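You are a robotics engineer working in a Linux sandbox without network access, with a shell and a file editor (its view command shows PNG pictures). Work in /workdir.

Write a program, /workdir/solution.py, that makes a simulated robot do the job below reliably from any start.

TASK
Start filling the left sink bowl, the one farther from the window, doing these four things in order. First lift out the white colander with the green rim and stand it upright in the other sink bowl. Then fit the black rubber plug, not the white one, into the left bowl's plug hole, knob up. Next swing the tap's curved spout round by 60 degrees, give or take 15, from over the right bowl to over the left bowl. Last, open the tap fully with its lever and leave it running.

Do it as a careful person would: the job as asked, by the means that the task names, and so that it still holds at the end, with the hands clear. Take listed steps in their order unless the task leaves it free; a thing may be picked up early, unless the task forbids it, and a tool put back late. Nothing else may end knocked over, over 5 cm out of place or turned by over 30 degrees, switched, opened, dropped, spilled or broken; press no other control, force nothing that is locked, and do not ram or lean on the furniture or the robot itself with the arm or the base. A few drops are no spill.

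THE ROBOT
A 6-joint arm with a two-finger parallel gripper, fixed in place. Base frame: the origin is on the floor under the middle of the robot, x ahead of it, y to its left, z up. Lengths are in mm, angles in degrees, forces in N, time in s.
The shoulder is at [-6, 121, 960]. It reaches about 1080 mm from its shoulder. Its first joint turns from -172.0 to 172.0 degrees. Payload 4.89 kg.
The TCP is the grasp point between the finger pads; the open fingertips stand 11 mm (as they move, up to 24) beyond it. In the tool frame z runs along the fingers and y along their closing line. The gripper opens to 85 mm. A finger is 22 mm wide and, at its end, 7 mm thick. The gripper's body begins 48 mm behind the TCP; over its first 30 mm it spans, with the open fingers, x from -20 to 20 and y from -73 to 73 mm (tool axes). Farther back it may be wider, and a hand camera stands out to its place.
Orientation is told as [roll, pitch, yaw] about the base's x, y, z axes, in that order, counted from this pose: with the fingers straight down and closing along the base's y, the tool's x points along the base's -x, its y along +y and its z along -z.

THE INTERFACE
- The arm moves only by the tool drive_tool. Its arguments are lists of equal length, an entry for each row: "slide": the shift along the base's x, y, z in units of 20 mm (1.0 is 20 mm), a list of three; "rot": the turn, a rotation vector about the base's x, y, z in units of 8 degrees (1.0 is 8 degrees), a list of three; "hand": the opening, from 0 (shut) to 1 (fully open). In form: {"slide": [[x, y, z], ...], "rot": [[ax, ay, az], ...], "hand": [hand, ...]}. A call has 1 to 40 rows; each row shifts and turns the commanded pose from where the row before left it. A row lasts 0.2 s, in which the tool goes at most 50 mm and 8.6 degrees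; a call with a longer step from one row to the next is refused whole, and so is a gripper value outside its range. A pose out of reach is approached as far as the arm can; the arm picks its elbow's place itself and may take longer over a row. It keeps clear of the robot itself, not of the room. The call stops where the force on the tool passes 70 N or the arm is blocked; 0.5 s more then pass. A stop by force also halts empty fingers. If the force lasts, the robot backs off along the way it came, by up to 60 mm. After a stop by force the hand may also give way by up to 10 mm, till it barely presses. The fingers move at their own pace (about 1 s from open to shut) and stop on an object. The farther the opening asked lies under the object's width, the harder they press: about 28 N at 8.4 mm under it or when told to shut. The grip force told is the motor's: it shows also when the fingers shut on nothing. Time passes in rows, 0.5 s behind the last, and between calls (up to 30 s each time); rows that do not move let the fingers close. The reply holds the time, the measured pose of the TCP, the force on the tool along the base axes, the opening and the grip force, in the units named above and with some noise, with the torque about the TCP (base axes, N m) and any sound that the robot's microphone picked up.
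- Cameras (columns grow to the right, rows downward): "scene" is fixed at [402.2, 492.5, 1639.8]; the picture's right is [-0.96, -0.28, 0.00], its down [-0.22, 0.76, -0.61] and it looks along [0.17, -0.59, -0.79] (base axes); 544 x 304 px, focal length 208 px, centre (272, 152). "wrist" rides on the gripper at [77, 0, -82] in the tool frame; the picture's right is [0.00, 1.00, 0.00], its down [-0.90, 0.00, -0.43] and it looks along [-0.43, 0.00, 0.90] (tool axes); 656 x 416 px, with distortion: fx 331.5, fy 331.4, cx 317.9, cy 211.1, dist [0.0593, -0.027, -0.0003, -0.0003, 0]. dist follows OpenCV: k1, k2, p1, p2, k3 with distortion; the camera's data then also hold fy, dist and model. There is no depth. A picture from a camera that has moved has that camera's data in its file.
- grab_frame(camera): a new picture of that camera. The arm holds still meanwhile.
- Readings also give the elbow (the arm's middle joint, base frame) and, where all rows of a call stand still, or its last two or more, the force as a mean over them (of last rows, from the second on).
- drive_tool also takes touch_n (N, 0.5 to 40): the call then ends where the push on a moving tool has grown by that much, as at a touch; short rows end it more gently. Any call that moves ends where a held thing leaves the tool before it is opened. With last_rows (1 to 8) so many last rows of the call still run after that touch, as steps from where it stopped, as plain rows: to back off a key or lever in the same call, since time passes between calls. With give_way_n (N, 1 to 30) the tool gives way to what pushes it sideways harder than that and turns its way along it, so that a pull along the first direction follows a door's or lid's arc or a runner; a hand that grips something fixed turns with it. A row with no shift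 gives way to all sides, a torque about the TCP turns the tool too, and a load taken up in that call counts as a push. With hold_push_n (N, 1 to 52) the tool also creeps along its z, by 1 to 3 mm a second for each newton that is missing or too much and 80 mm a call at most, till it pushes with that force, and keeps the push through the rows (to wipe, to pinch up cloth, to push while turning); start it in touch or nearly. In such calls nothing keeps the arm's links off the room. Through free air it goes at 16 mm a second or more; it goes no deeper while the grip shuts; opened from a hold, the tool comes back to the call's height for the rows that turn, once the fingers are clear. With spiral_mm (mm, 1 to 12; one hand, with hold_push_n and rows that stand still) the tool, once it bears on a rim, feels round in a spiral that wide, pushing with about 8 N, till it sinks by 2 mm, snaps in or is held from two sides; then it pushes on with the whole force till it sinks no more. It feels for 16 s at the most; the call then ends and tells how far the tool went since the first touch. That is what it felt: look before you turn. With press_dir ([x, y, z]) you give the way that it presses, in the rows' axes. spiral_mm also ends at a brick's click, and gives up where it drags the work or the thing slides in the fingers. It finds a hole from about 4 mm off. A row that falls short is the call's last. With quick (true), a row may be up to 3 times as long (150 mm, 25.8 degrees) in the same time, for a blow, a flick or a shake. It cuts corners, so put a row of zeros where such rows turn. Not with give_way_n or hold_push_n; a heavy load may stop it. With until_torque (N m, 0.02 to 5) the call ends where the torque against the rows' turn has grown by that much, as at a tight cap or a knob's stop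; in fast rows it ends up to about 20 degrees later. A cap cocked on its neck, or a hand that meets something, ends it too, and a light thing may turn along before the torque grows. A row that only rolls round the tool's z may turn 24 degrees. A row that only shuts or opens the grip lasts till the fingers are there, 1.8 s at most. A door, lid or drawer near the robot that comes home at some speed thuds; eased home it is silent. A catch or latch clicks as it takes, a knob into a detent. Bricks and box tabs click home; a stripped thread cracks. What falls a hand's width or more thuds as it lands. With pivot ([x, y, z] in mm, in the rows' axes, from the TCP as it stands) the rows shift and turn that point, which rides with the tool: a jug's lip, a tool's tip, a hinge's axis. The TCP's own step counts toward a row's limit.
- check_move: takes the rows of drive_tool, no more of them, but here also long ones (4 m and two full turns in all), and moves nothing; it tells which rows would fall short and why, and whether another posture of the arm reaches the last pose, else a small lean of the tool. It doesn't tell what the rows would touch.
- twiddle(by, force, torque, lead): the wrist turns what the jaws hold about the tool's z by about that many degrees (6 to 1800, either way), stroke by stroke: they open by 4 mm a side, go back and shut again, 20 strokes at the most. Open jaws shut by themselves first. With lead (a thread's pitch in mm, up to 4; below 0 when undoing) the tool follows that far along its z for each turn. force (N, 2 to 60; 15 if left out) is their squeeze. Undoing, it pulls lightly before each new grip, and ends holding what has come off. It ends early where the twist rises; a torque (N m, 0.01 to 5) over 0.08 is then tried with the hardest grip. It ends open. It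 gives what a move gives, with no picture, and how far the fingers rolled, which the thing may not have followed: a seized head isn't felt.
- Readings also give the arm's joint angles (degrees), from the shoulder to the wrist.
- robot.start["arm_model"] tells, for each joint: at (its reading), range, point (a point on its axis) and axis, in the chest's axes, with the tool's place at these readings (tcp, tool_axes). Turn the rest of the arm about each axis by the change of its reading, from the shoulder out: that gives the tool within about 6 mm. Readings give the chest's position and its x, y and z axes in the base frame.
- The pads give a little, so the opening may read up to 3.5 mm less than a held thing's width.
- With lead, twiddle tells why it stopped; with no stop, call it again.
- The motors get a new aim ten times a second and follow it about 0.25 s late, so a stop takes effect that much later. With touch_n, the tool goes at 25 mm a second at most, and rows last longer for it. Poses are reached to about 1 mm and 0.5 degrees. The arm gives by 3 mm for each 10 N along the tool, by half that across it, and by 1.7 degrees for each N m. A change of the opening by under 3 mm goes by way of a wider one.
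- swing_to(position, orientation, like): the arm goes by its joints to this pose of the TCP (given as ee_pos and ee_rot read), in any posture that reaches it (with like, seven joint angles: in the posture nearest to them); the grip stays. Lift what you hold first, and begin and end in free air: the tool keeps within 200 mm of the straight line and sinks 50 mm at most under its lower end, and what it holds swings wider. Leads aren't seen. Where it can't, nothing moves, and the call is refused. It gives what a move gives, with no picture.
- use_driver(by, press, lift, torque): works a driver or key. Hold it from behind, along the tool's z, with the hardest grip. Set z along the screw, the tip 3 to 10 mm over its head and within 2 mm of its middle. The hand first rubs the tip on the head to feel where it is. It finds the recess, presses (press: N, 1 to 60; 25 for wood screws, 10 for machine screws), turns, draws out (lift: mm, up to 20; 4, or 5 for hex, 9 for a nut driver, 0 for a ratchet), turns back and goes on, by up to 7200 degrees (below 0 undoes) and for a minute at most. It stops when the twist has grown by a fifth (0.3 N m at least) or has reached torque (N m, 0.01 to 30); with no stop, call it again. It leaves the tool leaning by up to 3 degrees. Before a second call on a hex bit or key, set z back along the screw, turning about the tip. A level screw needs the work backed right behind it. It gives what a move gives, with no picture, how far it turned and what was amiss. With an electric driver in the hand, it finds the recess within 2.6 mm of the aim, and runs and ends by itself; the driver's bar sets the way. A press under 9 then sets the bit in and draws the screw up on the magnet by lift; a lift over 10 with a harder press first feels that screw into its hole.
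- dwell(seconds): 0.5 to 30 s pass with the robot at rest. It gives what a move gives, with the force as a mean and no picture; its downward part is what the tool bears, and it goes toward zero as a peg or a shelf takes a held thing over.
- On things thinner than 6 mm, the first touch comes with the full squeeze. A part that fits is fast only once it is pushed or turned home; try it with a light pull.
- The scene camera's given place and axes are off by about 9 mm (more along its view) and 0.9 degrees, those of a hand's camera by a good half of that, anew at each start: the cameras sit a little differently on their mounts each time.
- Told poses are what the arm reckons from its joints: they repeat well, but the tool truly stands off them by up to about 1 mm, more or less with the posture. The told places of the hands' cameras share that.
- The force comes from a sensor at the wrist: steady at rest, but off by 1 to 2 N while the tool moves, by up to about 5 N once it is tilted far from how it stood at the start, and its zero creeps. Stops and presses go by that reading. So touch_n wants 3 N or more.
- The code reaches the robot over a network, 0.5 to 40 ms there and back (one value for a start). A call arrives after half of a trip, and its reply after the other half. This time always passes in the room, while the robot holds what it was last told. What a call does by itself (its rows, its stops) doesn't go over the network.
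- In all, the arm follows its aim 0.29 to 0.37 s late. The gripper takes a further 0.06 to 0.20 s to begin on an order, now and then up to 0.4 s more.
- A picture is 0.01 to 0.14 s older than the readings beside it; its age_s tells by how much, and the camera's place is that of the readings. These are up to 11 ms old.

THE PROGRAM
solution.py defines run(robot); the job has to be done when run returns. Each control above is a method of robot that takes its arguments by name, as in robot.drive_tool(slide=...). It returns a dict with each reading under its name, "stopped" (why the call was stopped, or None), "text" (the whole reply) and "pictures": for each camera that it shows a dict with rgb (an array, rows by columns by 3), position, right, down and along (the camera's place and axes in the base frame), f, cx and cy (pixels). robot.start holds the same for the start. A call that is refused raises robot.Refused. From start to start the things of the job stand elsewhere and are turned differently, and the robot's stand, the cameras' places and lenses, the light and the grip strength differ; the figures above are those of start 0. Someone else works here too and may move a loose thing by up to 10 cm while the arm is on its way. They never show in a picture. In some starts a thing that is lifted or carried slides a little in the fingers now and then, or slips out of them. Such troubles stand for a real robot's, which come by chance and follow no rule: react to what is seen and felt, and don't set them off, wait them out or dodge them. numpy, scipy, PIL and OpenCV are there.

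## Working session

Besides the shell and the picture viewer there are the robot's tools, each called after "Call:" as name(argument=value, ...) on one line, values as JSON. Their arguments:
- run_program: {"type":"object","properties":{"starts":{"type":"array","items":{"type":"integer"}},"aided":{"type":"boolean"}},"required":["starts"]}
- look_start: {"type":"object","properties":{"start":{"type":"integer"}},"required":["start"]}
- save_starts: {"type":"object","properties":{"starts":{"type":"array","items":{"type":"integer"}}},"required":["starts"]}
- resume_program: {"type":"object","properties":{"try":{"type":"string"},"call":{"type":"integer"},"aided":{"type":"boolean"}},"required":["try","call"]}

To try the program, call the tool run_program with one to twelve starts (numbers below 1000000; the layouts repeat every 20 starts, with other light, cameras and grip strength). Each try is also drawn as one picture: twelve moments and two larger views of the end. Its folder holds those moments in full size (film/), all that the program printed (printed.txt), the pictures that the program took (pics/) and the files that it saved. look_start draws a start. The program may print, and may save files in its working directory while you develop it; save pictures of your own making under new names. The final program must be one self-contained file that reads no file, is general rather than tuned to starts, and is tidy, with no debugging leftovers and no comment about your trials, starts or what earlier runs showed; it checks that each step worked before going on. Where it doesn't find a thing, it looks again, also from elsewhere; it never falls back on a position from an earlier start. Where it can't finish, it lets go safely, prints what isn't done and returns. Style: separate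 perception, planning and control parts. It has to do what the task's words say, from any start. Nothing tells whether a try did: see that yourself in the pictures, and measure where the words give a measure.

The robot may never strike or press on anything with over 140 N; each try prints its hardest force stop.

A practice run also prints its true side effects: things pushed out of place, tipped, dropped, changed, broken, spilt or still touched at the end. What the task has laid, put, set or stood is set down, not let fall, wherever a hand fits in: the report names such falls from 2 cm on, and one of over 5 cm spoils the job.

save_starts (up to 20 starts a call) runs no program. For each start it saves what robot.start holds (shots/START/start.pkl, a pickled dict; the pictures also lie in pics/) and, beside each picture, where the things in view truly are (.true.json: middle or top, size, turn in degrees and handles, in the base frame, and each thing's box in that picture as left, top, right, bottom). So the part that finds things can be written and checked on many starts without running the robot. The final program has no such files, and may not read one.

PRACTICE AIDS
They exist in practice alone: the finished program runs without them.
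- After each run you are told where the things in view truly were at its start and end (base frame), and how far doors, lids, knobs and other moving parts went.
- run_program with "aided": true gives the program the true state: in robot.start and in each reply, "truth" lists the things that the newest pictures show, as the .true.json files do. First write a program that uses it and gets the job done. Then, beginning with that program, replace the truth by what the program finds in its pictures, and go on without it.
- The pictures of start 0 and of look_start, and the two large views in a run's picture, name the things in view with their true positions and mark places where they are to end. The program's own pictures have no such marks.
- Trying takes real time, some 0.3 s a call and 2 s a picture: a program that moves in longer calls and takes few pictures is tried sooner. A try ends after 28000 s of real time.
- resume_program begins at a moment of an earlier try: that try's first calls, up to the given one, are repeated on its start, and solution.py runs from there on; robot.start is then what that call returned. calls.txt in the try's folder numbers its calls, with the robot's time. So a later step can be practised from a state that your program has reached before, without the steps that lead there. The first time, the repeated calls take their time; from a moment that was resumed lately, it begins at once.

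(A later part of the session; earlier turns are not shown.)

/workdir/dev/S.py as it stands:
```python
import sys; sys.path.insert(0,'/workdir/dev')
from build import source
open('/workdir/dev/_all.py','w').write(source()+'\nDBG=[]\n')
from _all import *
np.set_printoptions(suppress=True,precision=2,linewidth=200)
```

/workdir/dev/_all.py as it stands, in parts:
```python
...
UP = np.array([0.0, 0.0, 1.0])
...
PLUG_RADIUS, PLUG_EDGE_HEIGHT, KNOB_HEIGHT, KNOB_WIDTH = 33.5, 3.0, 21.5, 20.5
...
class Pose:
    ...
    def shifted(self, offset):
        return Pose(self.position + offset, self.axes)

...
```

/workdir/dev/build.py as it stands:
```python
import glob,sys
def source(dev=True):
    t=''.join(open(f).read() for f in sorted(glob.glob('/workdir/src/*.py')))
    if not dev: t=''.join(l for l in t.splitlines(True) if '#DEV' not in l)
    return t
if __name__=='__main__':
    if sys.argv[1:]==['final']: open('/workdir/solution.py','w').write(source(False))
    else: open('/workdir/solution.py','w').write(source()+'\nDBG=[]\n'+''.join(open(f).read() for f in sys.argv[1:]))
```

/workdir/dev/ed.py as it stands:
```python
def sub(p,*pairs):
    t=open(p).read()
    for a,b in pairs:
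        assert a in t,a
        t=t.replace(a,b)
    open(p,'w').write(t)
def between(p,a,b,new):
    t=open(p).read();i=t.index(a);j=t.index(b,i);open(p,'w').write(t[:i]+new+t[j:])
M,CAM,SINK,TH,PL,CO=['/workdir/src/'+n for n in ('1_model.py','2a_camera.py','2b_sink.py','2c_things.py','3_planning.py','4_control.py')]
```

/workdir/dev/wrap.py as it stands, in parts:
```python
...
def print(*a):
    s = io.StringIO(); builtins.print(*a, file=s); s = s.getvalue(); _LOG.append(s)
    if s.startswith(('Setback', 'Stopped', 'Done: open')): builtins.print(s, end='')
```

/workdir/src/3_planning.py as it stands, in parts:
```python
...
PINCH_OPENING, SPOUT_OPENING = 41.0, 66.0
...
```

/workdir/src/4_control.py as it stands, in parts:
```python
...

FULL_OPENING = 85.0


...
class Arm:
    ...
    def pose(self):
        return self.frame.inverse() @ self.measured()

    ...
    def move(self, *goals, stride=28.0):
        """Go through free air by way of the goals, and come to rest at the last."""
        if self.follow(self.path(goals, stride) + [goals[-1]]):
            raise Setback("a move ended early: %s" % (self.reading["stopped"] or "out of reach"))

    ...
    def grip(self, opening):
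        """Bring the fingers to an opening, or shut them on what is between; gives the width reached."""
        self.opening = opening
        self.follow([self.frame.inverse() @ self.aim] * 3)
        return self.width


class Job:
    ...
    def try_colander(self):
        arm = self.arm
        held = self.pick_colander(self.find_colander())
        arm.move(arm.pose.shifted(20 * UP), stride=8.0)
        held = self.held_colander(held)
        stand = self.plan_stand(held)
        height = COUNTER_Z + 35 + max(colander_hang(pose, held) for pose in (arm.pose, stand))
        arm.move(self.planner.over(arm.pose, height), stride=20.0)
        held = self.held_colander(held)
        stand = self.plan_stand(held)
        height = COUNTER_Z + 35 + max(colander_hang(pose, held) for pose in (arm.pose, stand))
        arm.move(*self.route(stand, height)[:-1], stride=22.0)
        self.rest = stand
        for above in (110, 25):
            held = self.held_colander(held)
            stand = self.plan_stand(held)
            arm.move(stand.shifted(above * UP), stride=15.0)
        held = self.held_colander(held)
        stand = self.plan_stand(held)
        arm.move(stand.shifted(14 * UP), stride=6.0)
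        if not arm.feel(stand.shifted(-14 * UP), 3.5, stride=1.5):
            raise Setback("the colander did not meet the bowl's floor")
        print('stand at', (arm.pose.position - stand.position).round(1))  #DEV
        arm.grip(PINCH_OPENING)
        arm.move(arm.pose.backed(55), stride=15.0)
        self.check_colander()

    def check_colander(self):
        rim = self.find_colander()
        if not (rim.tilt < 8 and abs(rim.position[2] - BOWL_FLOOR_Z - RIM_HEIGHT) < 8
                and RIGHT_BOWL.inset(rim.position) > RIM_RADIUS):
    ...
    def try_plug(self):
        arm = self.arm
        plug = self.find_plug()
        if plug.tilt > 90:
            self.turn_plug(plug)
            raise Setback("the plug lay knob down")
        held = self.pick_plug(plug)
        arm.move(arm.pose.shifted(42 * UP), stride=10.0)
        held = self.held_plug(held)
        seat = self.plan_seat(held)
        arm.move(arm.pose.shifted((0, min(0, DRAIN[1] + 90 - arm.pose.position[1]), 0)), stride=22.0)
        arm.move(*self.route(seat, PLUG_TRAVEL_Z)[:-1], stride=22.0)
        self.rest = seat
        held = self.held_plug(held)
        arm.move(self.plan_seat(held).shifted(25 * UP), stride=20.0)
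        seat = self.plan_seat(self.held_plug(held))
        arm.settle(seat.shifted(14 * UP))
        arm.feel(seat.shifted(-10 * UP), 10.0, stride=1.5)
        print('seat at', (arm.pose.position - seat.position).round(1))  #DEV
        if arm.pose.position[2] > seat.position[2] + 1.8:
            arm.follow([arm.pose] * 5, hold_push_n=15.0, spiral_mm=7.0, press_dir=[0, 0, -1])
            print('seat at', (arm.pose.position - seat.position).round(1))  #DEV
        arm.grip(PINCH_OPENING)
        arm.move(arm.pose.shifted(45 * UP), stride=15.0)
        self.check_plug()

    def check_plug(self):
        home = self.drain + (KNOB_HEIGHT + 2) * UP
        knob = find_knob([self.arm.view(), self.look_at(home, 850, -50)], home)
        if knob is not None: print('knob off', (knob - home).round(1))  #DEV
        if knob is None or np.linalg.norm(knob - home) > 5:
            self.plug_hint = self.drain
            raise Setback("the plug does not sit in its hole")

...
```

View /workdir/runs/031_start319/film.png

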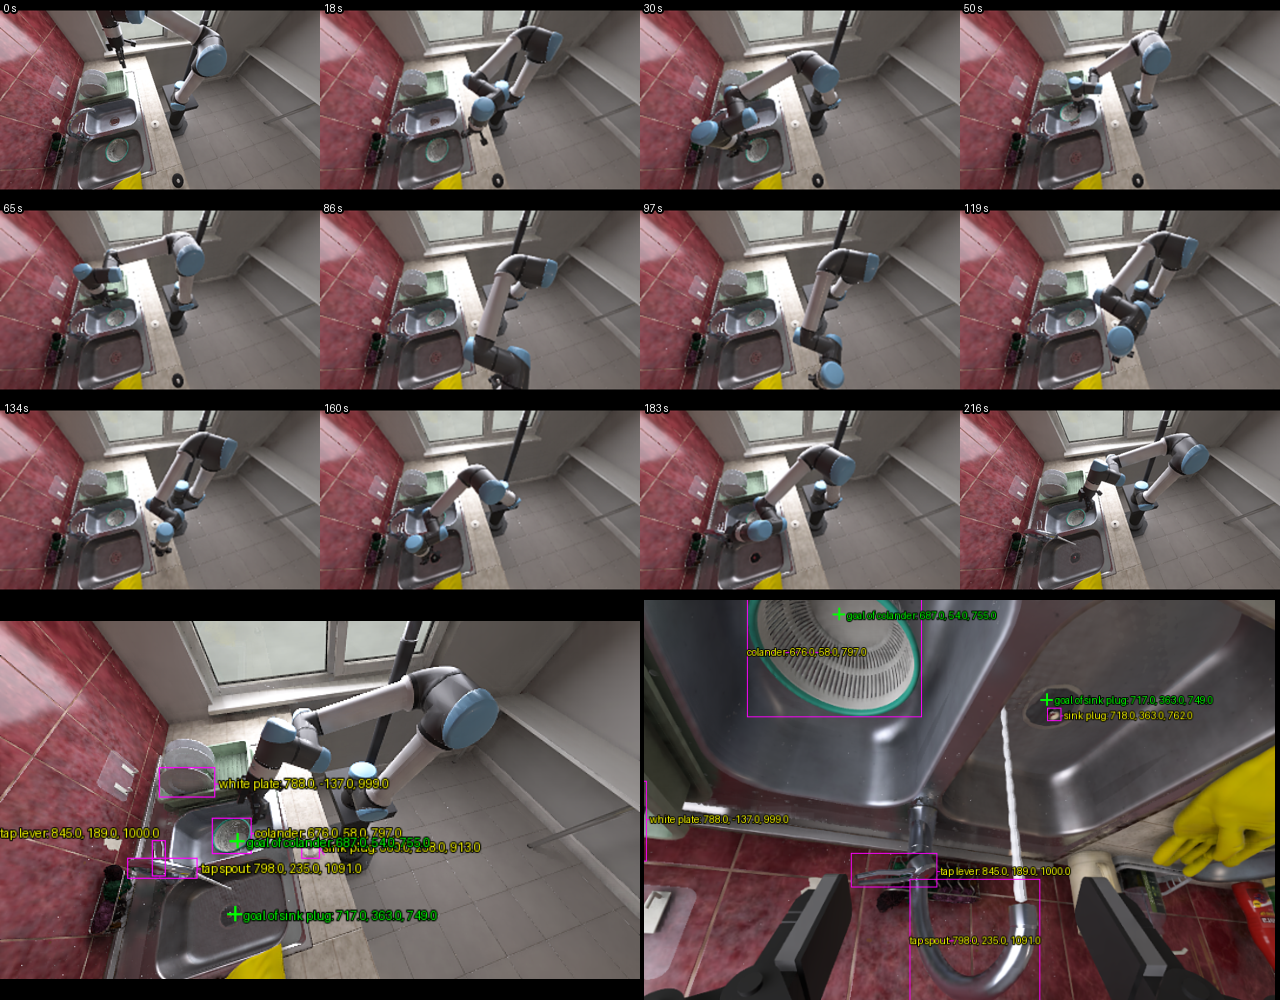

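```bash
cd /workdir && sed -n 95,165p runs/031_start319/calls.txt | grep -v check_move | tr '\n' ';'; ls runs/031_start319/pics | grep png | tr '\n' ' '; cat dev/x_drop.py dev/x_plan.py dev/x_flip.py
```

```text
97 92.0 s drive_tool;98 92.0 s grab_frame;100 93.8 s drive_tool;101 94.8 s drive_tool;102 94.8 s grab_frame;103 97.3 s drive_tool;104 99.1 s drive_tool;105 101.0 s drive_tool;106 101.0 s grab_frame;108 103.3 s drive_tool;110 105.9 s drive_tool;111 108.5 s drive_tool;114 112.0 s drive_tool;115 112.0 s grab_frame;117 115.7 s drive_tool;118 115.7 s grab_frame;121 119.0 s drive_tool;122 119.0 s grab_frame;125 122.1 s drive_tool;126 122.1 s grab_frame;129 125.6 s drive_tool;130 125.6 s grab_frame;133 128.4 s drive_tool;134 128.4 s grab_frame;136 130.1 s drive_tool;137 131.2 s drive_tool;138 131.2 s grab_frame;139 133.7 s drive_tool;140 135.3 s drive_tool;141 137.1 s drive_tool;142 137.1 s grab_frame;144 138.2 s drive_tool;146 142.9 s drive_tool;147 142.9 s grab_frame;149 145.6 s drive_tool;150 145.6 s grab_frame;152 146.7 s drive_tool;153 147.7 s drive_tool;154 151.2 s drive_tool;155 152.8 s drive_tool;156 154.4 s drive_tool;157 154.4 s grab_frame;162 159.8 s drive_tool;163 159.8 s grab_frame;164 163.0 s drive_tool;000_scene.png 000_wrist.png 006_wrist.png 009_wrist.png 013_wrist.png 016_wrist.png 019_wrist.png 024_wrist.png 028_wrist.png 032_wrist.png 037_wrist.png 043_wrist.png 048_wrist.png 054_wrist.png 059_wrist.png 064_wrist.png 067_wrist.png 079_wrist.png 085_wrist.png 090_wrist.png 094_wrist.png 098_wrist.png 103_wrist.png 107_wrist.png 112_wrist.png 116_wrist.png 121_wrist.png 132_wrist.png 135_wrist.png 140_wrist.png 144_wrist.png 149_wrist.png 153_wrist.png 157_wrist.png 162_wrist.png 168_wrist.png 171_wrist.png 179_wrist.png 186_wrist.png 190_wrist.png 193_wrist.png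 206_wrist.png 209_wrist.png 219_wrist.png 222_wrist.png 226_wrist.png 
import random
_orig = _Spy.drive_tool
def _dt(s, **k):
    a = s.job().arm
    if 'plan' not in s.__dict__:
        key = int(abs(s.start['pictures']['scene']['position'][0]) * 10)
        s.plan = PLAN(random.Random(key)); s.rows = 0
        builtins.print('plan', s.plan)
    who = [f.name for f in traceback.extract_stack()]
    if s.plan and s.plan[0] in who and 'move' in who and a.opening == 0 and a.width > 1.2:
        n = len(k['hand'])
        if s.rows + n >= s.plan[1]:
            m = max(1, s.plan[1] - s.rows); s.plan = None
            r = _orig(s, **{key: v[:m] for key, v in k.items()})
            builtins.print('drop at', a.frame.inverse().apply(r['ee_pos']).round(), s.tr(r))
            z = [[0, 0, 0]] * 5
            _orig(s, slide=z, rot=z, hand=[(a.width + 14) / 85] * 5)
            r = dict(_orig(s, slide=z, rot=z, hand=[0] * 5)); r['stopped'] = 'TEST DROP'
            builtins.print('landed', s.tr(r))
            return r
        s.rows += n
    return _orig(s, **k)
_Spy.drive_tool = _dt
def PLAN(r): return ('try_plug', r.randint(12, 24))
Job.swing_spout = Job.open_tap = lambda s: None

import random
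Job.swing_spout = Job.open_tap = lambda s: None
_ins = Job.insert_plug
def _insert(job):
    arm = job.arm
    job.locate_drain()
    for k in range(8):
        try:
            job.pick_plug(job.find_plug())
        except Setback:
            job.let_go(); continue
        x = random.uniform(-365, -325); builtins.print('x', round(x), end=' ')
        arm.move(arm.pose.at_height(978), Pose((x, random.uniform(120, 210), 978), arm.pose.axes))
        arm.grip(26); arm.grip(41)
        arm.move(Pose((-330, 157, 1060), tool_axes(0, 20)))
        r = job.robot.r.grab_frame(camera='wrist')
        t = [t for t in r['truth'] if t['name'] == 'sink plug'][0]
        builtins.print('landed', arm.frame.inverse().apply(t['centre']).round(), t['tilt'])
        job.plug_hint = None
        if t['tilt'] > 90: break
    print('FLIPPED')
    job.persist(job.try_plug, 8)
Job.insert_plug = _insert
```

Call:
run_program(starts=[41721,90342,7763,512884,23005,66126,830447,15568,470289,3350,771492,28633])

```text
start 41721: the program ran to its end; ended at 184 s after 157 calls; force stops 0; side effects: none; picture: runs/032_start41721/film.png
truly, at the start (base frame, mm): colander middle [264.0, 901.0, 797.0], turned -45.0 degrees; right sink bowl top [482.0, 701.0, 755.0], turned -45.0 degrees; sink plug middle [-17.0, 769.0, 913.0], turned -136.0 degrees; left plug hole top [285.0, 940.0, 749.0], turned -45.0 degrees; tap spout middle [495.0, 861.0, 1091.0], turned to 62.0 degrees (shut 0.0, open 62.0); tap lever middle [504.0, 907.0, 994.0], turned to -0.0 degrees (shut 0.0, open 28.0)
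truly, at the end (base frame, mm): colander middle [471.0, 693.0, 797.0], turned -44.0 degrees; right sink bowl top [482.0, 701.0, 755.0], turned -45.0 degrees; sink plug middle [286.0, 940.0, 762.0], turned -156.0 degrees; left plug hole top [285.0, 940.0, 749.0], turned -45.0 degrees; tap spout middle [433.0, 908.0, 1091.0], turned to 2.8 degrees (shut 0.0, open 62.0); tap lever middle [499.0, 908.0, 1000.0], turned to 28.0 degrees (shut 0.0, open 28.0); white plate middle [689.0, 637.0, 999.0], turned -38.0 degrees
truly, parts that move: tap spout turns from 0 (shut) to 62 (open) degrees: 62 at the start, 2.8 to 62 on the way, 2.8 at the end; tap lever turns from 0 (shut) to 28 (open) degrees: -0 at the start, -0 to 28 on the way, 28 at the end
Done: find the sink
Done: stand the colander in the right bowl
Done: fit the black plug
Done: swing the spout over the left bowl
Done: open the tap

start 90342: the program ran to its end; ended at 178 s after 159 calls; force stops 0; side effects: none; picture: runs/032_start90342/film.png
truly, at the start (base frame, mm): colander middle [872.0, -166.0, 797.0], turned -37.0 degrees; right sink bowl top [630.0, -412.0, 755.0], turned -135.0 degrees; sink plug middle [593.0, 100.0, 913.0], turned -3.0 degrees; tap spout middle [790.0, -424.0, 1091.0], turned to 62.0 degrees (shut 0.0, open 62.0); tap lever middle [836.0, -433.0, 994.0], turned to -0.0 degrees (shut 0.0, open 28.0)
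truly, at the end (base frame, mm): colander middle [621.0, -402.0, 797.0], turned -39.0 degrees; right sink bowl top [630.0, -412.0, 755.0], turned -135.0 degrees; sink plug middle [871.0, -215.0, 763.0], turned -28.0 degrees; left plug hole top [869.0, -214.0, 749.0], turned -135.0 degrees; tap spout middle [836.0, -363.0, 1091.0], turned to 3.4 degrees (shut 0.0, open 62.0); tap lever middle [837.0, -429.0, 1000.0], turned to 28.0 degrees (shut 0.0, open 28.0); sink plug middle [352.0, -228.0, 913.0], turned -135.0 degrees; white plate middle [566.0, -619.0, 999.0], turned -128.0 degrees
truly, parts that move: tap spout turns from 0 (shut) to 62 (open) degrees: 62 at the start, 3.4 to 62 on the way, 3.4 at the end; tap lever turns from 0 (shut) to 28 (open) degrees: -0 at the start, -0 to 28 on the way, 28 at the end; disinfectant pump slides from 0 (shut) to 9 (open) mm: -0 at the start, -0 to -0 on the way, -0 at the end
Done: find the sink
Done: stand the colander in the right bowl
Done: fit the black plug
Done: swing the spout over the left bowl
Done: open the tap

start 7763: the program ran to its end; ended at 186 s after 160 calls; force stops 0; side effects: none; picture: runs/032_start7763/film.png
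truly, at the start (base frame, mm): colander middle [769.0, -197.0, 797.0], turned 127.0 degrees; right sink bowl top [524.0, -447.0, 755.0], turned -135.0 degrees; sink plug middle [515.0, -20.0, 913.0], turned 94.0 degrees; tap spout middle [684.0, -459.0, 1091.0], turned to 62.0 degrees (shut 0.0, open 62.0); tap lever middle [730.0, -469.0, 994.0], turned to -0.0 degrees (shut 0.0, open 28.0); sink plug middle [264.0, -245.0, 913.0], turned -135.0 degrees
truly, at the end (base frame, mm): colander middle [511.0, -434.0, 797.0], turned 123.0 degrees; right sink bowl top [524.0, -447.0, 755.0], turned -135.0 degrees; sink plug middle [765.0, -250.0, 762.0], turned 79.0 degrees; left plug hole top [763.0, -250.0, 749.0], turned -135.0 degrees; tap spout middle [731.0, -398.0, 1091.0], turned to 2.7 degrees (shut 0.0, open 62.0); tap lever middle [731.0, -464.0, 1000.0], turned to 28.0 degrees (shut 0.0, open 28.0); sink plug middle [264.0, -245.0, 913.0], turned -135.0 degrees
truly, parts that move: tap spout turns from 0 (shut) to 62 (open) degrees: 62 at the start, 2.7 to 62 on the way, 2.7 at the end; tap lever turns from 0 (shut) to 28 (open) degrees: -0 at the start, -0 to 28 on the way, 28 at the end; disinfectant pump slides from 0 (shut) to 9 (open) mm: -0 at the start, -0 to -0 on the way, -0 at the end
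Done: find the sink
Done: stand the colander in the right bowl
Done: fit the black plug
Done: swing the spout over the left bowl
Done: open the tap

start 512884: the program ran to its end; ended at 179 s after 158 calls; force stops 0; side effects: none; picture: runs/032_start512884/film.png
truly, at the start (base frame, mm): colander middle [806.0, -308.0, 797.0], turned 18.0 degrees; right sink bowl top [559.0, -553.0, 755.0], turned -135.0 degrees; sink plug middle [579.0, -66.0, 913.0], turned 71.0 degrees; left plug hole top [799.0, -356.0, 749.0], turned -135.0 degrees; tap spout middle [719.0, -566.0, 1091.0], turned to 62.0 degrees (shut 0.0, open 62.0); tap lever middle [765.0, -575.0, 994.0], turned to -0.0 degrees (shut 0.0, open 28.0); sink plug middle [426.0, -225.0, 913.0], turned -135.0 degrees
truly, at the end (base frame, mm): colander middle [551.0, -540.0, 797.0], turned 15.0 degrees; right sink bowl top [559.0, -553.0, 755.0], turned -135.0 degrees; sink plug middle [800.0, -357.0, 763.0], turned 51.0 degrees; left plug hole top [799.0, -356.0, 749.0], turned -135.0 degrees; tap spout middle [766.0, -504.0, 1091.0], turned to 3.3 degrees (shut 0.0, open 62.0); tap lever middle [767.0, -570.0, 1000.0], turned to 28.0 degrees (shut 0.0, open 28.0); sink plug middle [426.0, -225.0, 913.0], turned -135.0 degrees; white plate middle [495.0, -760.0, 999.0], turned -128.0 degrees
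truly, parts that move: tap spout turns from 0 (shut) to 62 (open) degrees: 62 at the start, 3.3 to 62 on the way, 3.3 at the end; tap lever turns from 0 (shut) to 28 (open) degrees: -0 at the start, -0 to 28 on the way, 28 at the end
Done: find the sink
Done: stand the colander in the right bowl
Done: fit the black plug
Done: swing the spout over the left bowl
Done: open the tap

start 23005: the program ran to its end; ended at 180 s after 159 calls; force stops 0; side effects: none; picture: runs/032_start23005/film.png
truly, at the start (base frame, mm): colander middle [781.0, 486.0, 797.0], turned -59.0 degrees; right sink bowl top [787.0, 154.0, 755.0], turned -90.0 degrees; sink plug middle [458.0, 575.0, 913.0], turned -158.0 degrees; left plug hole top [817.0, 463.0, 749.0], turned -90.0 degrees; tap spout middle [909.0, 259.0, 1091.0], turned to 62.0 degrees (shut 0.0, open 62.0); tap lever middle [948.0, 285.0, 994.0], turned to -0.0 degrees (shut 0.0, open 28.0)
truly, at the end (base frame, mm): colander middle [774.0, 156.0, 797.0], turned -55.0 degrees; right sink bowl top [787.0, 154.0, 755.0], turned -90.0 degrees; sink plug middle [818.0, 464.0, 763.0], turned 179.0 degrees; left plug hole top [817.0, 463.0, 749.0], turned -90.0 degrees; tap spout middle [898.0, 335.0, 1091.0], turned to 3.4 degrees (shut 0.0, open 62.0); tap lever middle [945.0, 289.0, 1000.0], turned to 28.0 degrees (shut 0.0, open 28.0); sink plug middle [460.0, 227.0, 913.0], turned -90.0 degrees; white plate middle [888.0, -37.0, 999.0], turned -83.0 degrees
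truly, parts that move: tap spout turns from 0 (shut) to 62 (open) degrees: 62 at the start, 3.4 to 62 on the way, 3.4 at the end; tap lever turns from 0 (shut) to 28 (open) degrees: -0 at the start, -0 to 28 on the way, 28 at the end
Done: find the sink
Done: stand the colander in the right bowl
Done: fit the black plug
Done: swing the spout over the left bowl
Done: open the tap

start 66126: the program ran to its end; ended at 200 s after 178 calls; force stops 0; side effects: none; picture: runs/032_start66126/film.png
truly, at the start (base frame, mm): colander middle [860.0, 425.0, 797.0], turned -92.0 degrees; right sink bowl top [787.0, 104.0, 755.0], turned -90.0 degrees; sink plug middle [487.0, 562.0, 913.0], turned -116.0 degrees; left plug hole top [817.0, 413.0, 749.0], turned -90.0 degrees; tap spout middle [909.0, 208.0, 1091.0], turned to 62.0 degrees (shut 0.0, open 62.0); tap lever middle [948.0, 235.0, 994.0], turned to -0.0 degrees (shut 0.0, open 28.0); sink plug middle [460.0, 248.0, 913.0], turned -90.0 degrees
truly, at the end (base frame, mm): colander middle [773.0, 105.0, 797.0], turned -90.0 degrees; right sink bowl top [787.0, 104.0, 755.0], turned -90.0 degrees; sink plug middle [817.0, 414.0, 762.0], turned -146.0 degrees; left plug hole top [817.0, 413.0, 749.0], turned -90.0 degrees; tap spout middle [898.0, 285.0, 1091.0], turned to 2.8 degrees (shut 0.0, open 62.0); tap lever middle [945.0, 239.0, 1000.0], turned to 28.0 degrees (shut 0.0, open 28.0); sink plug middle [460.0, 248.0, 913.0], turned -90.0 degrees; white plate middle [888.0, -88.0, 999.0], turned -83.0 degrees
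truly, parts that move: tap spout turns from 0 (shut) to 62 (open) degrees: 62 at the start, 2.8 to 62 on the way, 2.8 at the end; tap lever turns from 0 (shut) to 28 (open) degrees: -0 at the start, -0 to 28 on the way, 28 at the end; disinfectant pump slides from 0 (shut) to 9 (open) mm: -0 at the start, -0 to -0 on the way, -0 at the end
Done: find the sink
Done: stand the colander in the right bowl
Setback: the plug is no longer where it was
Done: fit the black plug
Done: swing the spout over the left bowl
Done: open the tap

start 830447: the program ran to its end; ended at 185 s after 159 calls; force stops 0; side effects: none; picture: runs/032_start830447/film.png
truly, at the start (base frame, mm): colander middle [724.0, -229.0, 797.0], turned -135.0 degrees; right sink bowl top [524.0, -447.0, 755.0], turned -135.0 degrees; sink plug middle [408.0, -42.0, 913.0], turned 139.0 degrees; left plug hole top [763.0, -250.0, 749.0], turned -135.0 degrees; tap spout middle [684.0, -459.0, 1091.0], turned to 62.0 degrees (shut 0.0, open 62.0); tap lever middle [730.0, -469.0, 994.0], turned to -0.0 degrees (shut 0.0, open 28.0); sink plug middle [207.0, -303.0, 913.0], turned -135.0 degrees
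truly, at the end (base frame, mm): colander middle [514.0, -433.0, 797.0], turned -134.0 degrees; right sink bowl top [524.0, -447.0, 755.0], turned -135.0 degrees; sink plug middle [764.0, -250.0, 762.0], turned 129.0 degrees; left plug hole top [763.0, -250.0, 749.0], turned -135.0 degrees; tap spout middle [730.0, -398.0, 1091.0], turned to 3.2 degrees (shut 0.0, open 62.0); tap lever middle [731.0, -464.0, 1000.0], turned to 28.0 degrees (shut 0.0, open 28.0); sink plug middle [207.0, -303.0, 913.0], turned -135.0 degrees; white plate middle [460.0, -654.0, 999.0], turned -128.0 degrees
truly, parts that move: tap spout turns from 0 (shut) to 62 (open) degrees: 62 at the start, 3.2 to 62 on the way, 3.2 at the end; tap lever turns from 0 (shut) to 28 (open) degrees: -0 at the start, -0 to 28 on the way, 28 at the end; disinfectant pump slides from 0 (shut) to 9 (open) mm: -0 at the start, -0 to -0 on the way, -0 at the end
Done: find the sink
Done: stand the colander in the right bowl
Done: fit the black plug
Done: swing the spout over the left bowl
Done: open the tap

start 15568: the program ran to its end; ended at 210 s after 179 calls; force stops 0; side effects: none; picture: runs/032_start15568/film.png
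truly, at the start (base frame, mm): colander middle [439.0, -896.0, 797.0], turned -11.0 degrees; right sink bowl top [154.0, -837.0, 755.0], turned 180.0 degrees; sink plug middle [697.0, -577.0, 913.0], turned 108.0 degrees; left plug hole top [463.0, -867.0, 749.0], turned 180.0 degrees; tap spout middle [259.0, -959.0, 1091.0], turned to 62.0 degrees (shut 0.0, open 62.0); tap lever middle [285.0, -998.0, 994.0], turned to -0.0 degrees (shut 0.0, open 28.0); sink plug middle [297.0, -510.0, 913.0], turned 180.0 degrees
truly, at the end (base frame, mm): colander middle [157.0, -823.0, 797.0], turned 8.0 degrees; right sink bowl top [154.0, -837.0, 755.0], turned 180.0 degrees; sink plug middle [461.0, -866.0, 762.0], turned 79.0 degrees; left plug hole top [463.0, -867.0, 749.0], turned 180.0 degrees; tap spout middle [333.0, -947.0, 1091.0], turned to 4.3 degrees (shut 0.0, open 62.0); tap lever middle [289.0, -995.0, 1000.0], turned to 28.0 degrees (shut 0.0, open 28.0); white plate middle [-37.0, -938.0, 999.0], turned -173.0 degrees
truly, parts that move: tap spout turns from 0 (shut) to 62 (open) degrees: 62 at the start, 4.3 to 62 on the way, 4.3 at the end; tap lever turns from 0 (shut) to 28 (open) degrees: -0 at the start, -0 to 28 on the way, 28 at the end
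Done: find the sink
Done: stand the colander in the right bowl
Setback: the plug is no longer where it was
Done: fit the black plug
Done: swing the spout over the left bowl
Done: open the tap

start 470289: the program ran to its end; ended at 313 s after 266 calls; force stops 0; side effects: none; picture: runs/032_start470289/film.png
truly, at the start (base frame, mm): colander middle [733.0, 490.0, 797.0], turned -56.0 degrees; right sink bowl top [687.0, 154.0, 755.0], turned -90.0 degrees; sink plug middle [296.0, 457.0, 913.0], turned 157.0 degrees; left plug hole top [717.0, 463.0, 749.0], turned -90.0 degrees; tap spout middle [809.0, 258.0, 1091.0], turned to 62.0 degrees (shut 0.0, open 62.0); tap lever middle [848.0, 285.0, 994.0], turned to -0.0 degrees (shut 0.0, open 28.0)
truly, at the end (base frame, mm): colander middle [675.0, 157.0, 797.0], turned -54.0 degrees; right sink bowl top [687.0, 154.0, 755.0], turned -90.0 degrees; sink plug middle [716.0, 464.0, 762.0], turned 143.0 degrees; left plug hole top [717.0, 463.0, 749.0], turned -90.0 degrees; tap spout middle [798.0, 335.0, 1091.0], turned to 2.9 degrees (shut 0.0, open 62.0); tap lever middle [845.0, 289.0, 1000.0], turned to 28.0 degrees (shut 0.0, open 28.0); sink plug middle [360.0, 119.0, 913.0], turned -90.0 degrees; white plate middle [788.0, -38.0, 999.0], turned -83.0 degrees
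truly, parts that move: tap spout turns from 0 (shut) to 62 (open) degrees: 62 at the start, 2.9 to 62 on the way, 2.9 at the end; tap lever turns from 0 (shut) to 28 (open) degrees: -0 at the start, -0 to 28 on the way, 28 at the end
Done: find the sink
Done: stand the colander in the right bowl
Setback: the plug does not sit in its hole
Setback: the plug does not sit in its hole
Done: fit the black plug
Done: swing the spout over the left bowl
Done: open the tap

start 3350: the program ran to its end; ended at 178 s after 158 calls; force stops 0; side effects: none; picture: runs/032_start3350/film.png
truly, at the start (base frame, mm): colander middle [833.0, 391.0, 797.0], turned -17.0 degrees; right sink bowl top [837.0, 54.0, 755.0], turned -90.0 degrees; sink plug middle [438.0, 317.0, 913.0], turned -179.0 degrees; left plug hole top [867.0, 363.0, 749.0], turned -90.0 degrees; tap spout middle [959.0, 158.0, 1091.0], turned to 62.0 degrees (shut 0.0, open 62.0); tap lever middle [998.0, 185.0, 994.0], turned to -0.0 degrees (shut 0.0, open 28.0)
truly, at the end (base frame, mm): colander middle [817.0, 55.0, 797.0], turned -19.0 degrees; right sink bowl top [837.0, 54.0, 755.0], turned -90.0 degrees; sink plug middle [867.0, 362.0, 762.0], turned 167.0 degrees; left plug hole top [867.0, 363.0, 749.0], turned -90.0 degrees; tap spout middle [949.0, 236.0, 1091.0], turned to 2.3 degrees (shut 0.0, open 62.0); tap lever middle [995.0, 189.0, 1000.0], turned to 28.0 degrees (shut 0.0, open 28.0); sink plug middle [510.0, 2.0, 913.0], turned -90.0 degrees; white plate middle [938.0, -138.0, 999.0], turned -83.0 degrees
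truly, parts that move: tap spout turns from 0 (shut) to 62 (open) degrees: 62 at the start, 2.3 to 62 on the way, 2.3 at the end; tap lever turns from 0 (shut) to 28 (open) degrees: -0 at the start, -0 to 28 on the way, 28 at the end
Done: find the sink
Done: stand the colander in the right bowl
Done: fit the black plug
Done: swing the spout over the left bowl
Done: open the tap

start 771492: the program ran to its end; ended at 196 s after 181 calls; force stops 0; side effects: none; picture: runs/032_start771492/film.png
truly, at the start (base frame, mm): colander middle [761.0, 522.0, 797.0], turned -108.0 degrees; right sink bowl top [737.0, 254.0, 755.0], turned -90.0 degrees; sink plug middle [353.0, 687.0, 913.0], turned -29.0 degrees; left plug hole top [767.0, 563.0, 749.0], turned -90.0 degrees; tap spout middle [859.0, 358.0, 1091.0], turned to 62.0 degrees (shut 0.0, open 62.0); tap lever middle [898.0, 385.0, 994.0], turned to -0.0 degrees (shut 0.0, open 28.0); sink plug middle [410.0, 350.0, 913.0], turned -90.0 degrees
truly, at the end (base frame, mm): colander middle [724.0, 257.0, 797.0], turned -106.0 degrees; right sink bowl top [737.0, 254.0, 755.0], turned -90.0 degrees; sink plug middle [768.0, 563.0, 762.0], turned -74.0 degrees; left plug hole top [767.0, 563.0, 749.0], turned -90.0 degrees; tap spout middle [848.0, 435.0, 1091.0], turned to 2.6 degrees (shut 0.0, open 62.0); tap lever middle [895.0, 389.0, 1000.0], turned to 28.0 degrees (shut 0.0, open 28.0); sink plug middle [410.0, 350.0, 913.0], turned -90.0 degrees; white plate middle [838.0, 62.0, 999.0], turned -83.0 degrees
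truly, parts that move: tap spout turns from 0 (shut) to 62 (open) degrees: 62 at the start, 2.6 to 62 on the way, 2.6 at the end; tap lever turns from 0 (shut) to 28 (open) degrees: -0 at the start, -0 to 28 on the way, 28 at the end
Done: find the sink
Setback: the colander is no longer where it was
Done: stand the colander in the right bowl
Done: fit the black plug
Done: swing the spout over the left bowl
Done: open the tap

start 28633: the program ran to its end; ended at 184 s after 157 calls; force stops 0; side effects: none; picture: runs/032_start28633/film.png
truly, at the start (base frame, mm): colander middle [827.0, -203.0, 797.0], turned -85.0 degrees; right sink bowl top [630.0, -412.0, 755.0], turned -135.0 degrees; sink plug middle [606.0, 12.0, 913.0], turned 97.0 degrees; left plug hole top [869.0, -214.0, 749.0], turned -135.0 degrees; tap spout middle [790.0, -424.0, 1091.0], turned to 62.0 degrees (shut 0.0, open 62.0); tap lever middle [836.0, -433.0, 994.0], turned to -0.0 degrees (shut 0.0, open 28.0); sink plug middle [329.0, -251.0, 913.0], turned -135.0 degrees
truly, at the end (base frame, mm): colander middle [625.0, -401.0, 797.0], turned -84.0 degrees; right sink bowl top [630.0, -412.0, 755.0], turned -135.0 degrees; sink plug middle [871.0, -215.0, 763.0], turned 83.0 degrees; left plug hole top [869.0, -214.0, 749.0], turned -135.0 degrees; tap spout middle [836.0, -363.0, 1091.0], turned to 3.2 degrees (shut 0.0, open 62.0); tap lever middle [837.0, -429.0, 1000.0], turned to 28.0 degrees (shut 0.0, open 28.0); sink plug middle [329.0, -251.0, 913.0], turned -135.0 degrees; white plate middle [566.0, -619.0, 999.0], turned -128.0 degrees
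truly, parts that move: tap spout turns from 0 (shut) to 62 (open) degrees: 62 at the start, 3.2 to 62 on the way, 3.2 at the end; tap lever turns from 0 (shut) to 28 (open) degrees: -0 at the start, -0 to 28 on the way, 28 at the end
Done: find the sink
Done: stand the colander in the right bowl
Done: fit the black plug
Done: swing the spout over the left bowl
Done: open the tap
```

```bash
cd /workdir && sed -n 100,235p runs/032_start470289/calls.txt | grep -v check_move | awk '{printf "%s:%s:%s ", $1,$2,substr($4,1,1)}'; echo; ls runs/032_start470289/pics | grep png | tr '\n' ' '; python3 - <<'EOF'
import glob,cv2,numpy as np
fs=sorted(glob.glob('/workdir/runs/032_start470289/pics/*wrist.png'))
print(len(fs))
sel=fs[26:50]
ims=[cv2.putText(cv2.resize(cv2.imread(f),(328,208)),f.split('/')[-1][:3],(4,16),0,0.6,(0,255,255),2) for f in sel]
while len(ims)%4: ims.append(ims[0]*0)
cv2.imwrite('/tmp/m.png',np.vstack([np.hstack(ims[i:i+4]) for i in range(0,len(ims),4)]))
EOF
```

```text
100:94.5:g 101:97.0:d 102:98.8:d 103:100.7:d 104:100.7:g 106:101.9:d 108:107.4:d 109:107.4:g 111:110.1:d 112:110.2:g 114:111.3:d 115:112.4:d 116:115.7:d 117:117.4:d 118:118.8:d 119:118.9:g 125:124.4:d 126:124.5:g 127:127.1:d 132:131.8:d 133:131.8:g 138:136.7:d 139:136.7:g 142:142.4:d 143:142.5:g 146:147.4:d 147:147.4:g 149:149.2:d 150:150.3:d 151:150.3:g 152:152.8:d 153:154.7:d 154:156.5:d 155:156.6:g 157:157.7:d 159:160.6:d 160:160.6:g 162:163.4:d 163:163.4:g 165:164.5:d 166:165.6:d 167:168.1:d 168:173.7:d 169:175.3:d 170:177.0:d 171:177.0:g 177:182.5:d 178:182.6:g 179:185.4:d 184:190.1:d 185:190.1:g 190:195.0:d 191:195.0:g 194:200.7:d 195:200.8:g 198:205.7:d 199:205.7:g 201:207.5:d 202:208.5:d 203:208.6:g 204:211.1:d 205:212.9:d 206:214.8:d 207:214.8:g 209:216.0:d 211:218.8:d 212:218.9:g 214:221.6:d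 215:221.7:g 217:222.8:d 218:223.8:d 219:226.4:d 220:243.7:d 221:245.7:d 222:247.4:d 223:247.4:g 229:252.9:d 230:253.0:g 231:256.2:d 233:258.5:d 234:258.6:g 
000_scene.png 000_wrist.png 006_wrist.png 009_wrist.png 013_wrist.png 016_wrist.png 019_wrist.png 024_wrist.png 028_wrist.png 032_wrist.png 037_wrist.png 042_wrist.png 047_wrist.png 051_wrist.png 055_wrist.png 059_wrist.png 062_wrist.png 074_wrist.png 080_wrist.png 088_wrist.png 091_wrist.png 096_wrist.png 101_wrist.png 105_wrist.png 110_wrist.png 114_wrist.png 119_wrist.png 125_wrist.png 128_wrist.png 136_wrist.png 144_wrist.png 152_wrist.png 158_wrist.png 163_wrist.png 167_wrist.png 172_wrist.png 176_wrist.png 182_wrist.png 185_wrist.png 194_wrist.png 201_wrist.png 209_wrist.png 215_wrist.png 220_wrist.png 224_wrist.png 228_wrist.png 233_wrist.png 238_wrist.png 241_wrist.png 251_wrist.png 258_wrist.png 263_wrist.png 266_wrist.png 278_wrist.png 281_wrist.png 290_wrist.png 293_wrist.png 298_wrist.png 57
```

View /tmp/m.png

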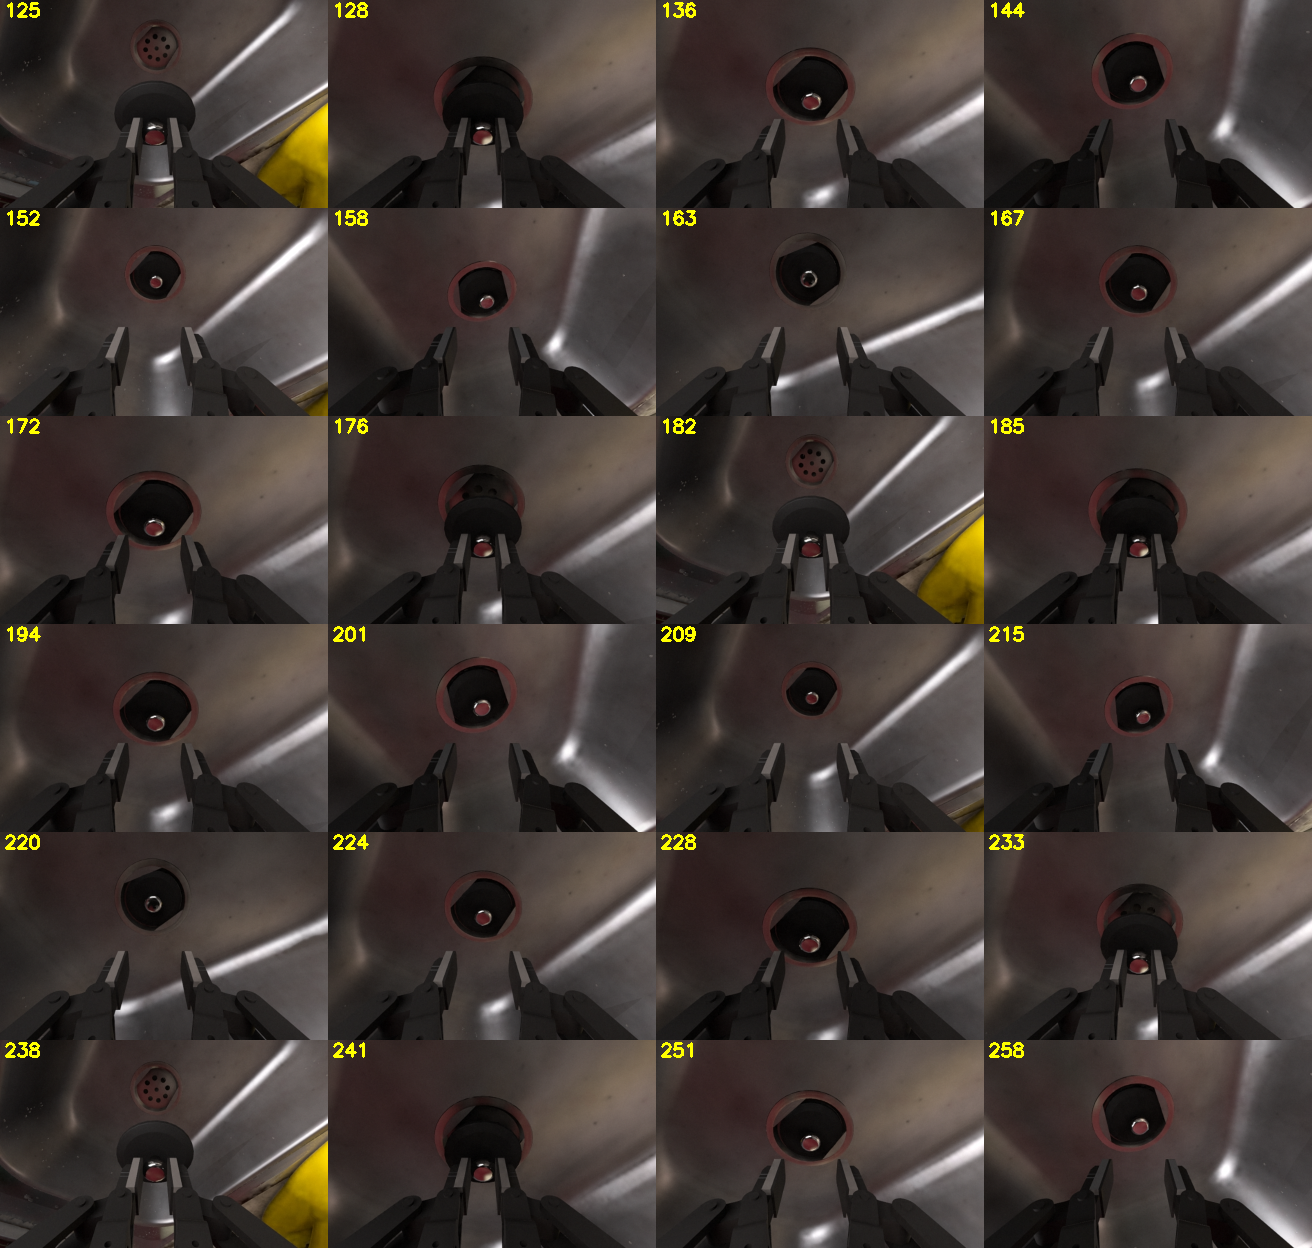

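```bash
cd /workdir && grep -H "knob off" runs/*/log.txt | sed 's/runs\///; s/\/log.txt:knob off//' | tr '\n' ';'; python3 dev/build.py dev/wrap.py
```

```text
009_start10 [ 0.7 -0.2  1.5];009_start2 [0.6 1.  0.8];009_start4 [0.  0.2 1.1];009_start5 [0.6 0.7 1.2];009_start6 [ 0.3 -1.   2.5];009_start7 [ 1.3 -0.5  1.6];009_start8 [ 1.5  0.1 -0.7];009_start9 [-1.4  0.6  1.1];011_start1 [0.9 0.5 1.1];011_start3 [-0.6  0.9  0.3];012_start10 [ 0.5 -0.6  2. ];012_start11 [-0.1  0.9  1.6];012_start12 [0.7 0.4 1.4];012_start13 [0.9 0.3 0.9];012_start14 [ 0.9 -0.6  1.7];012_start15 [1.5 0.2 0.7];012_start16 [ 0.8 -0.5  0.6];012_start17 [ 0.6  0.1 -0.1];012_start18 [0.7 0.4 0.8];012_start19 [-1.   0.4  1.8];014_start15 [1.2 1.1 1.6];014_start18 [1.5 0.5 0.1];015_start100 [-0.  -0.5  2.8];015_start101 [ 1.   1.  -0.4];015_start102 [0.9 0.8 2.1];015_start103 [0.6 0.9 0.9];015_start104 [1.3 0.  1. ];015_start105 [-0.2  1.   1.5];015_start106 [1.  0.1 0.4];015_start107 [1.2 0.2 1. ];015_start108 [2.  0.3 1.2];015_start109 [-2.4 -0.3  2.4];017_start1 [1.3 0.8 0.3];019_start211 [ 1.3 -0.   1.1];021_start218 [-0.6 -1.2 -0. ];023_start0 [-1.2 -0.7 -0.2];023_start3 [0.7 1.3 1.4];027_start9 [0.7 1.3 0.8];029_start318 [-1.5 -1.4  2.7];
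```

Call:
run_program(starts=[470289], aided=true)

```text
start 470289: the program ran to its end; ended at 182 s after 162 calls; force stops 0; side effects: none; picture: runs/033_start470289/film.png
truly, at the start (base frame, mm): colander middle [733.0, 490.0, 797.0], turned -56.0 degrees; right sink bowl top [687.0, 154.0, 755.0], turned -90.0 degrees; sink plug middle [296.0, 457.0, 913.0], turned 157.0 degrees; left plug hole top [717.0, 463.0, 749.0], turned -90.0 degrees; tap spout middle [809.0, 258.0, 1091.0], turned to 62.0 degrees (shut 0.0, open 62.0); tap lever middle [848.0, 285.0, 994.0], turned to -0.0 degrees (shut 0.0, open 28.0)
truly, at the end (base frame, mm): colander middle [674.0, 156.0, 797.0], turned -54.0 degrees; right sink bowl top [687.0, 154.0, 755.0], turned -90.0 degrees; sink plug middle [716.0, 464.0, 762.0], turned 132.0 degrees; left plug hole top [717.0, 463.0, 749.0], turned -90.0 degrees; tap spout middle [799.0, 336.0, 1091.0], turned to 2.1 degrees (shut 0.0, open 62.0); tap lever middle [845.0, 289.0, 1000.0], turned to 28.0 degrees (shut 0.0, open 28.0); sink plug middle [360.0, 119.0, 913.0], turned -90.0 degrees; white plate middle [788.0, -38.0, 999.0], turned -83.0 degrees
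truly, parts that move: tap spout turns from 0 (shut) to 62 (open) degrees: 62 at the start, 2.1 to 62 on the way, 2.1 at the end; tap lever turns from 0 (shut) to 28 (open) degrees: -0 at the start, -0 to 28 on the way, 28 at the end
Done: open the tap
```

```bash
cd /workdir && grep -E "mount|FRAME|sink fit|drain|knob|seat at" runs/033_start470289/log.txt | cut -c1-200; cat dev/P.py; cat runs/032_start470289/pics/136_wrist.json
```

```text
mount [ 2.51  9.17 -5.8   0.36  0.5  -0.03] 333 [50, 49, 23, 123, 41, 48] 0.11
mount [ 2.51  9.14 -5.75  0.36  0.5  -0.03] 336 [52, 53, 23, 124, 39, 48] 0.1
sink fit 0.57 [8. 9. 0.]
FRAME [869.7 305.9   0. ] -0.01
    # pic 17 ['locate_drain', 'look_at'] nder [-196, -150, 797] t0 plug [-574, 151, 913] t0
  drain [-153.9  158.1  749. ] 0.91
seat at [-0.1  0.1  0.1]
  knob [-153.5  159.9  772.5] 0.85
  knob [-153.4  158.6  772.5] 0.84
knob off [-1.9  0.2  3.9]
from S import *
import pickle
def load(run):
    P=pickle.load(open(f'/workdir/runs/{run}/pics.pkl','rb'));V=[]
    for p in P:
        p['rgb']=cv2.imdecode(p['png'],1)
        V.append(View(p,p['width'] if p['cam']=='wrist' else None,Pose(*p['frame']),Pose(*p['mount']) if p['cam']=='wrist' else Pose()))
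    return P,V
def sheet(ims,cols=3,scale=1,name='a',labels=None):
    ims=[cv2.resize(np.ascontiguousarray(np.clip(i,0,255).astype(np.uint8)),None,fx=scale,fy=scale,interpolation=cv2.INTER_AREA if scale<1 else cv2.INTER_CUBIC) for i in ims]
    h=max(i.shape[0] for i in ims);w=max(i.shape[1] for i in ims)
    S=np.zeros((h*-(-len(ims)//cols),w*cols,3),np.uint8)
    for k,i in enumerate(ims):
        if i.ndim==2:i=np.dstack([i]*3)
        if labels is not None: cv2.putText(i,str(labels[k]),(3,14),0,.5,(255,0,0),1)
        S[k//cols*h:k//cols*h+i.shape[0],k%cols*w:k%cols*w+i.shape[1]]=i
    cv2.imwrite(f'/workdir/dev/{name}.png',S[...,::-1])
def dots(im,px,c=(255,0,0)):
    for u,v in px:
        if 0<=u<im.shape[1]-1 and 0<=v<im.shape[0]-1: im[int(v+.5),int(u+.5)]=c
    return im
if __name__=='__main__':
    import sys
    P,V=load(sys.argv[1]);ids=[int(a) for a in sys.argv[4:]] or range(len(P))
    sheet([P[i]['rgb'] for i in ids],int(sys.argv[2]),float(sys.argv[3]),labels=list(ids))
import _all
def quiet(): _all.print=lambda *a:None
def true(p,name):
    for t in p['truth'] or []:
        if t['name']==name: return Pose(*p['frame']).inverse().apply(t['centre']),t['tilt']
    return None,None
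{"position": [642.5, 407.6, 895.3], "right": [-0.6139, 0.7893, 0.0018], "down": [0.6439, 0.4995, 0.5796], "along": [0.4566, 0.357, -0.8149], "f": 331.5, "cx": 317.9, "cy": 211.1, "fy": 331.4, "dist": [0.0593, -0.027, -0.0003, -0.0003, 0], "model": "radial", "age_s": 0.032}
```

```bash
cd /workdir/dev && cat > e11.py <<'EOF'
from ed import *
sub(CO,("""        if arm.pose.position[2] > seat.position[2] + 1.8:
""","""        if arm.pose.position[2] > seat.position[2] + SEAT_SLACK:
"""),
("""        arm.grip(PINCH_OPENING)
        arm.move(arm.pose.shifted(45 * UP), stride=15.0)
        self.check_plug()

    def check_plug(self):
        home = self.drain + (KNOB_HEIGHT + 2) * UP
""","""        felt_home = arm.pose.position[2] < seat.position[2] + SEAT_SLACK
        arm.grip(PINCH_OPENING)
        arm.move(arm.pose.shifted(45 * UP), stride=15.0)
        self.check_plug(7.0 if felt_home else 5.0)

    def check_plug(self, tolerance):
        home = self.drain + (KNOB_HEIGHT + 3) * UP
"""),
("np.linalg.norm(knob - home) > 5:","np.linalg.norm(knob - home) > tolerance:"),
("FULL_OPENING = 85.0\n","FULL_OPENING, SEAT_SLACK = 85.0, 1.8\n"))
EOF
python3 e11.py; cd ..; python3 - <<'EOF'
import glob,re,numpy as np
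R={k:[] for k in 'fit agree drain spout lever water rimz rimt stand seat'.split()}
for f in sorted(glob.glob('runs/*/log.txt')):
    if int(f[5:8])<12: continue
    L=open(f).read().split('\n')
    for i,l in enumerate(L):
        n=[float(x) for x in re.findall(r'-?\d+\.?\d*',l)]
        if l.startswith('sink fit'): R['fit'].append(n[0])
        if l.startswith('mount'): R['agree'].append(n[6])
        if l.startswith('  drain'): R['drain'].append(n[-1])
        if l.startswith('  angle'): R['spout' if n[0]>60 else 'lever'].append(n[1])
        if l.startswith('  water'): R['water'].append(n[1])
        if l.startswith('stand at'): R['stand'].append(n[2])
        if l.startswith('seat at'): R['seat'].append(n[2])
        if l.startswith('Done: stand'):
            n=[float(x) for x in re.findall(r'-?\d+\.?\d*',L[i-1])]; R['rimz'].append(n[2]); R['rimt'].append(n[3])
for k,v in R.items(): v=np.sort(v); print(k,len(v),v[:4],np.median(v),v[-4:])
EOF
```

```text
fit 45 [0.49 0.52 0.52 0.53] 0.56 [0.59 0.59 0.6  0.6 ]
agree 90 [252. 254. 259. 273.] 369.0 [474. 481. 482. 485.]
drain 47 [0.33 0.42 0.42 0.78] 0.91 [0.93 0.94 0.94 0.94]
spout 95 [0.4  0.43 0.44 0.45] 0.52 [0.64 0.64 0.64 0.67]
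lever 24 [0.11 0.12 0.13 0.15] 0.235 [0.31 0.37 0.39 0.41]
water 24 [0.85 0.92 1.03 1.06] 1.14 [1.26 1.28 1.3  1.3 ]
rimz 44 [835.7 836.1 836.2 836.3] 837.3499999999999 [838.4 838.4 838.5 838.8]
rimt 44 [0.3 0.4 0.4 0.5] 0.95 [1.9 2.  2.1 2.8]
stand 44 [-5.  -4.  -3.8 -3.7] -1.7 [0.2 0.2 1.  6.4]
seat 34 [-0.4 -0.1 -0.1 -0.1] 0.35 [4.5 4.8 4.8 6.8]
```

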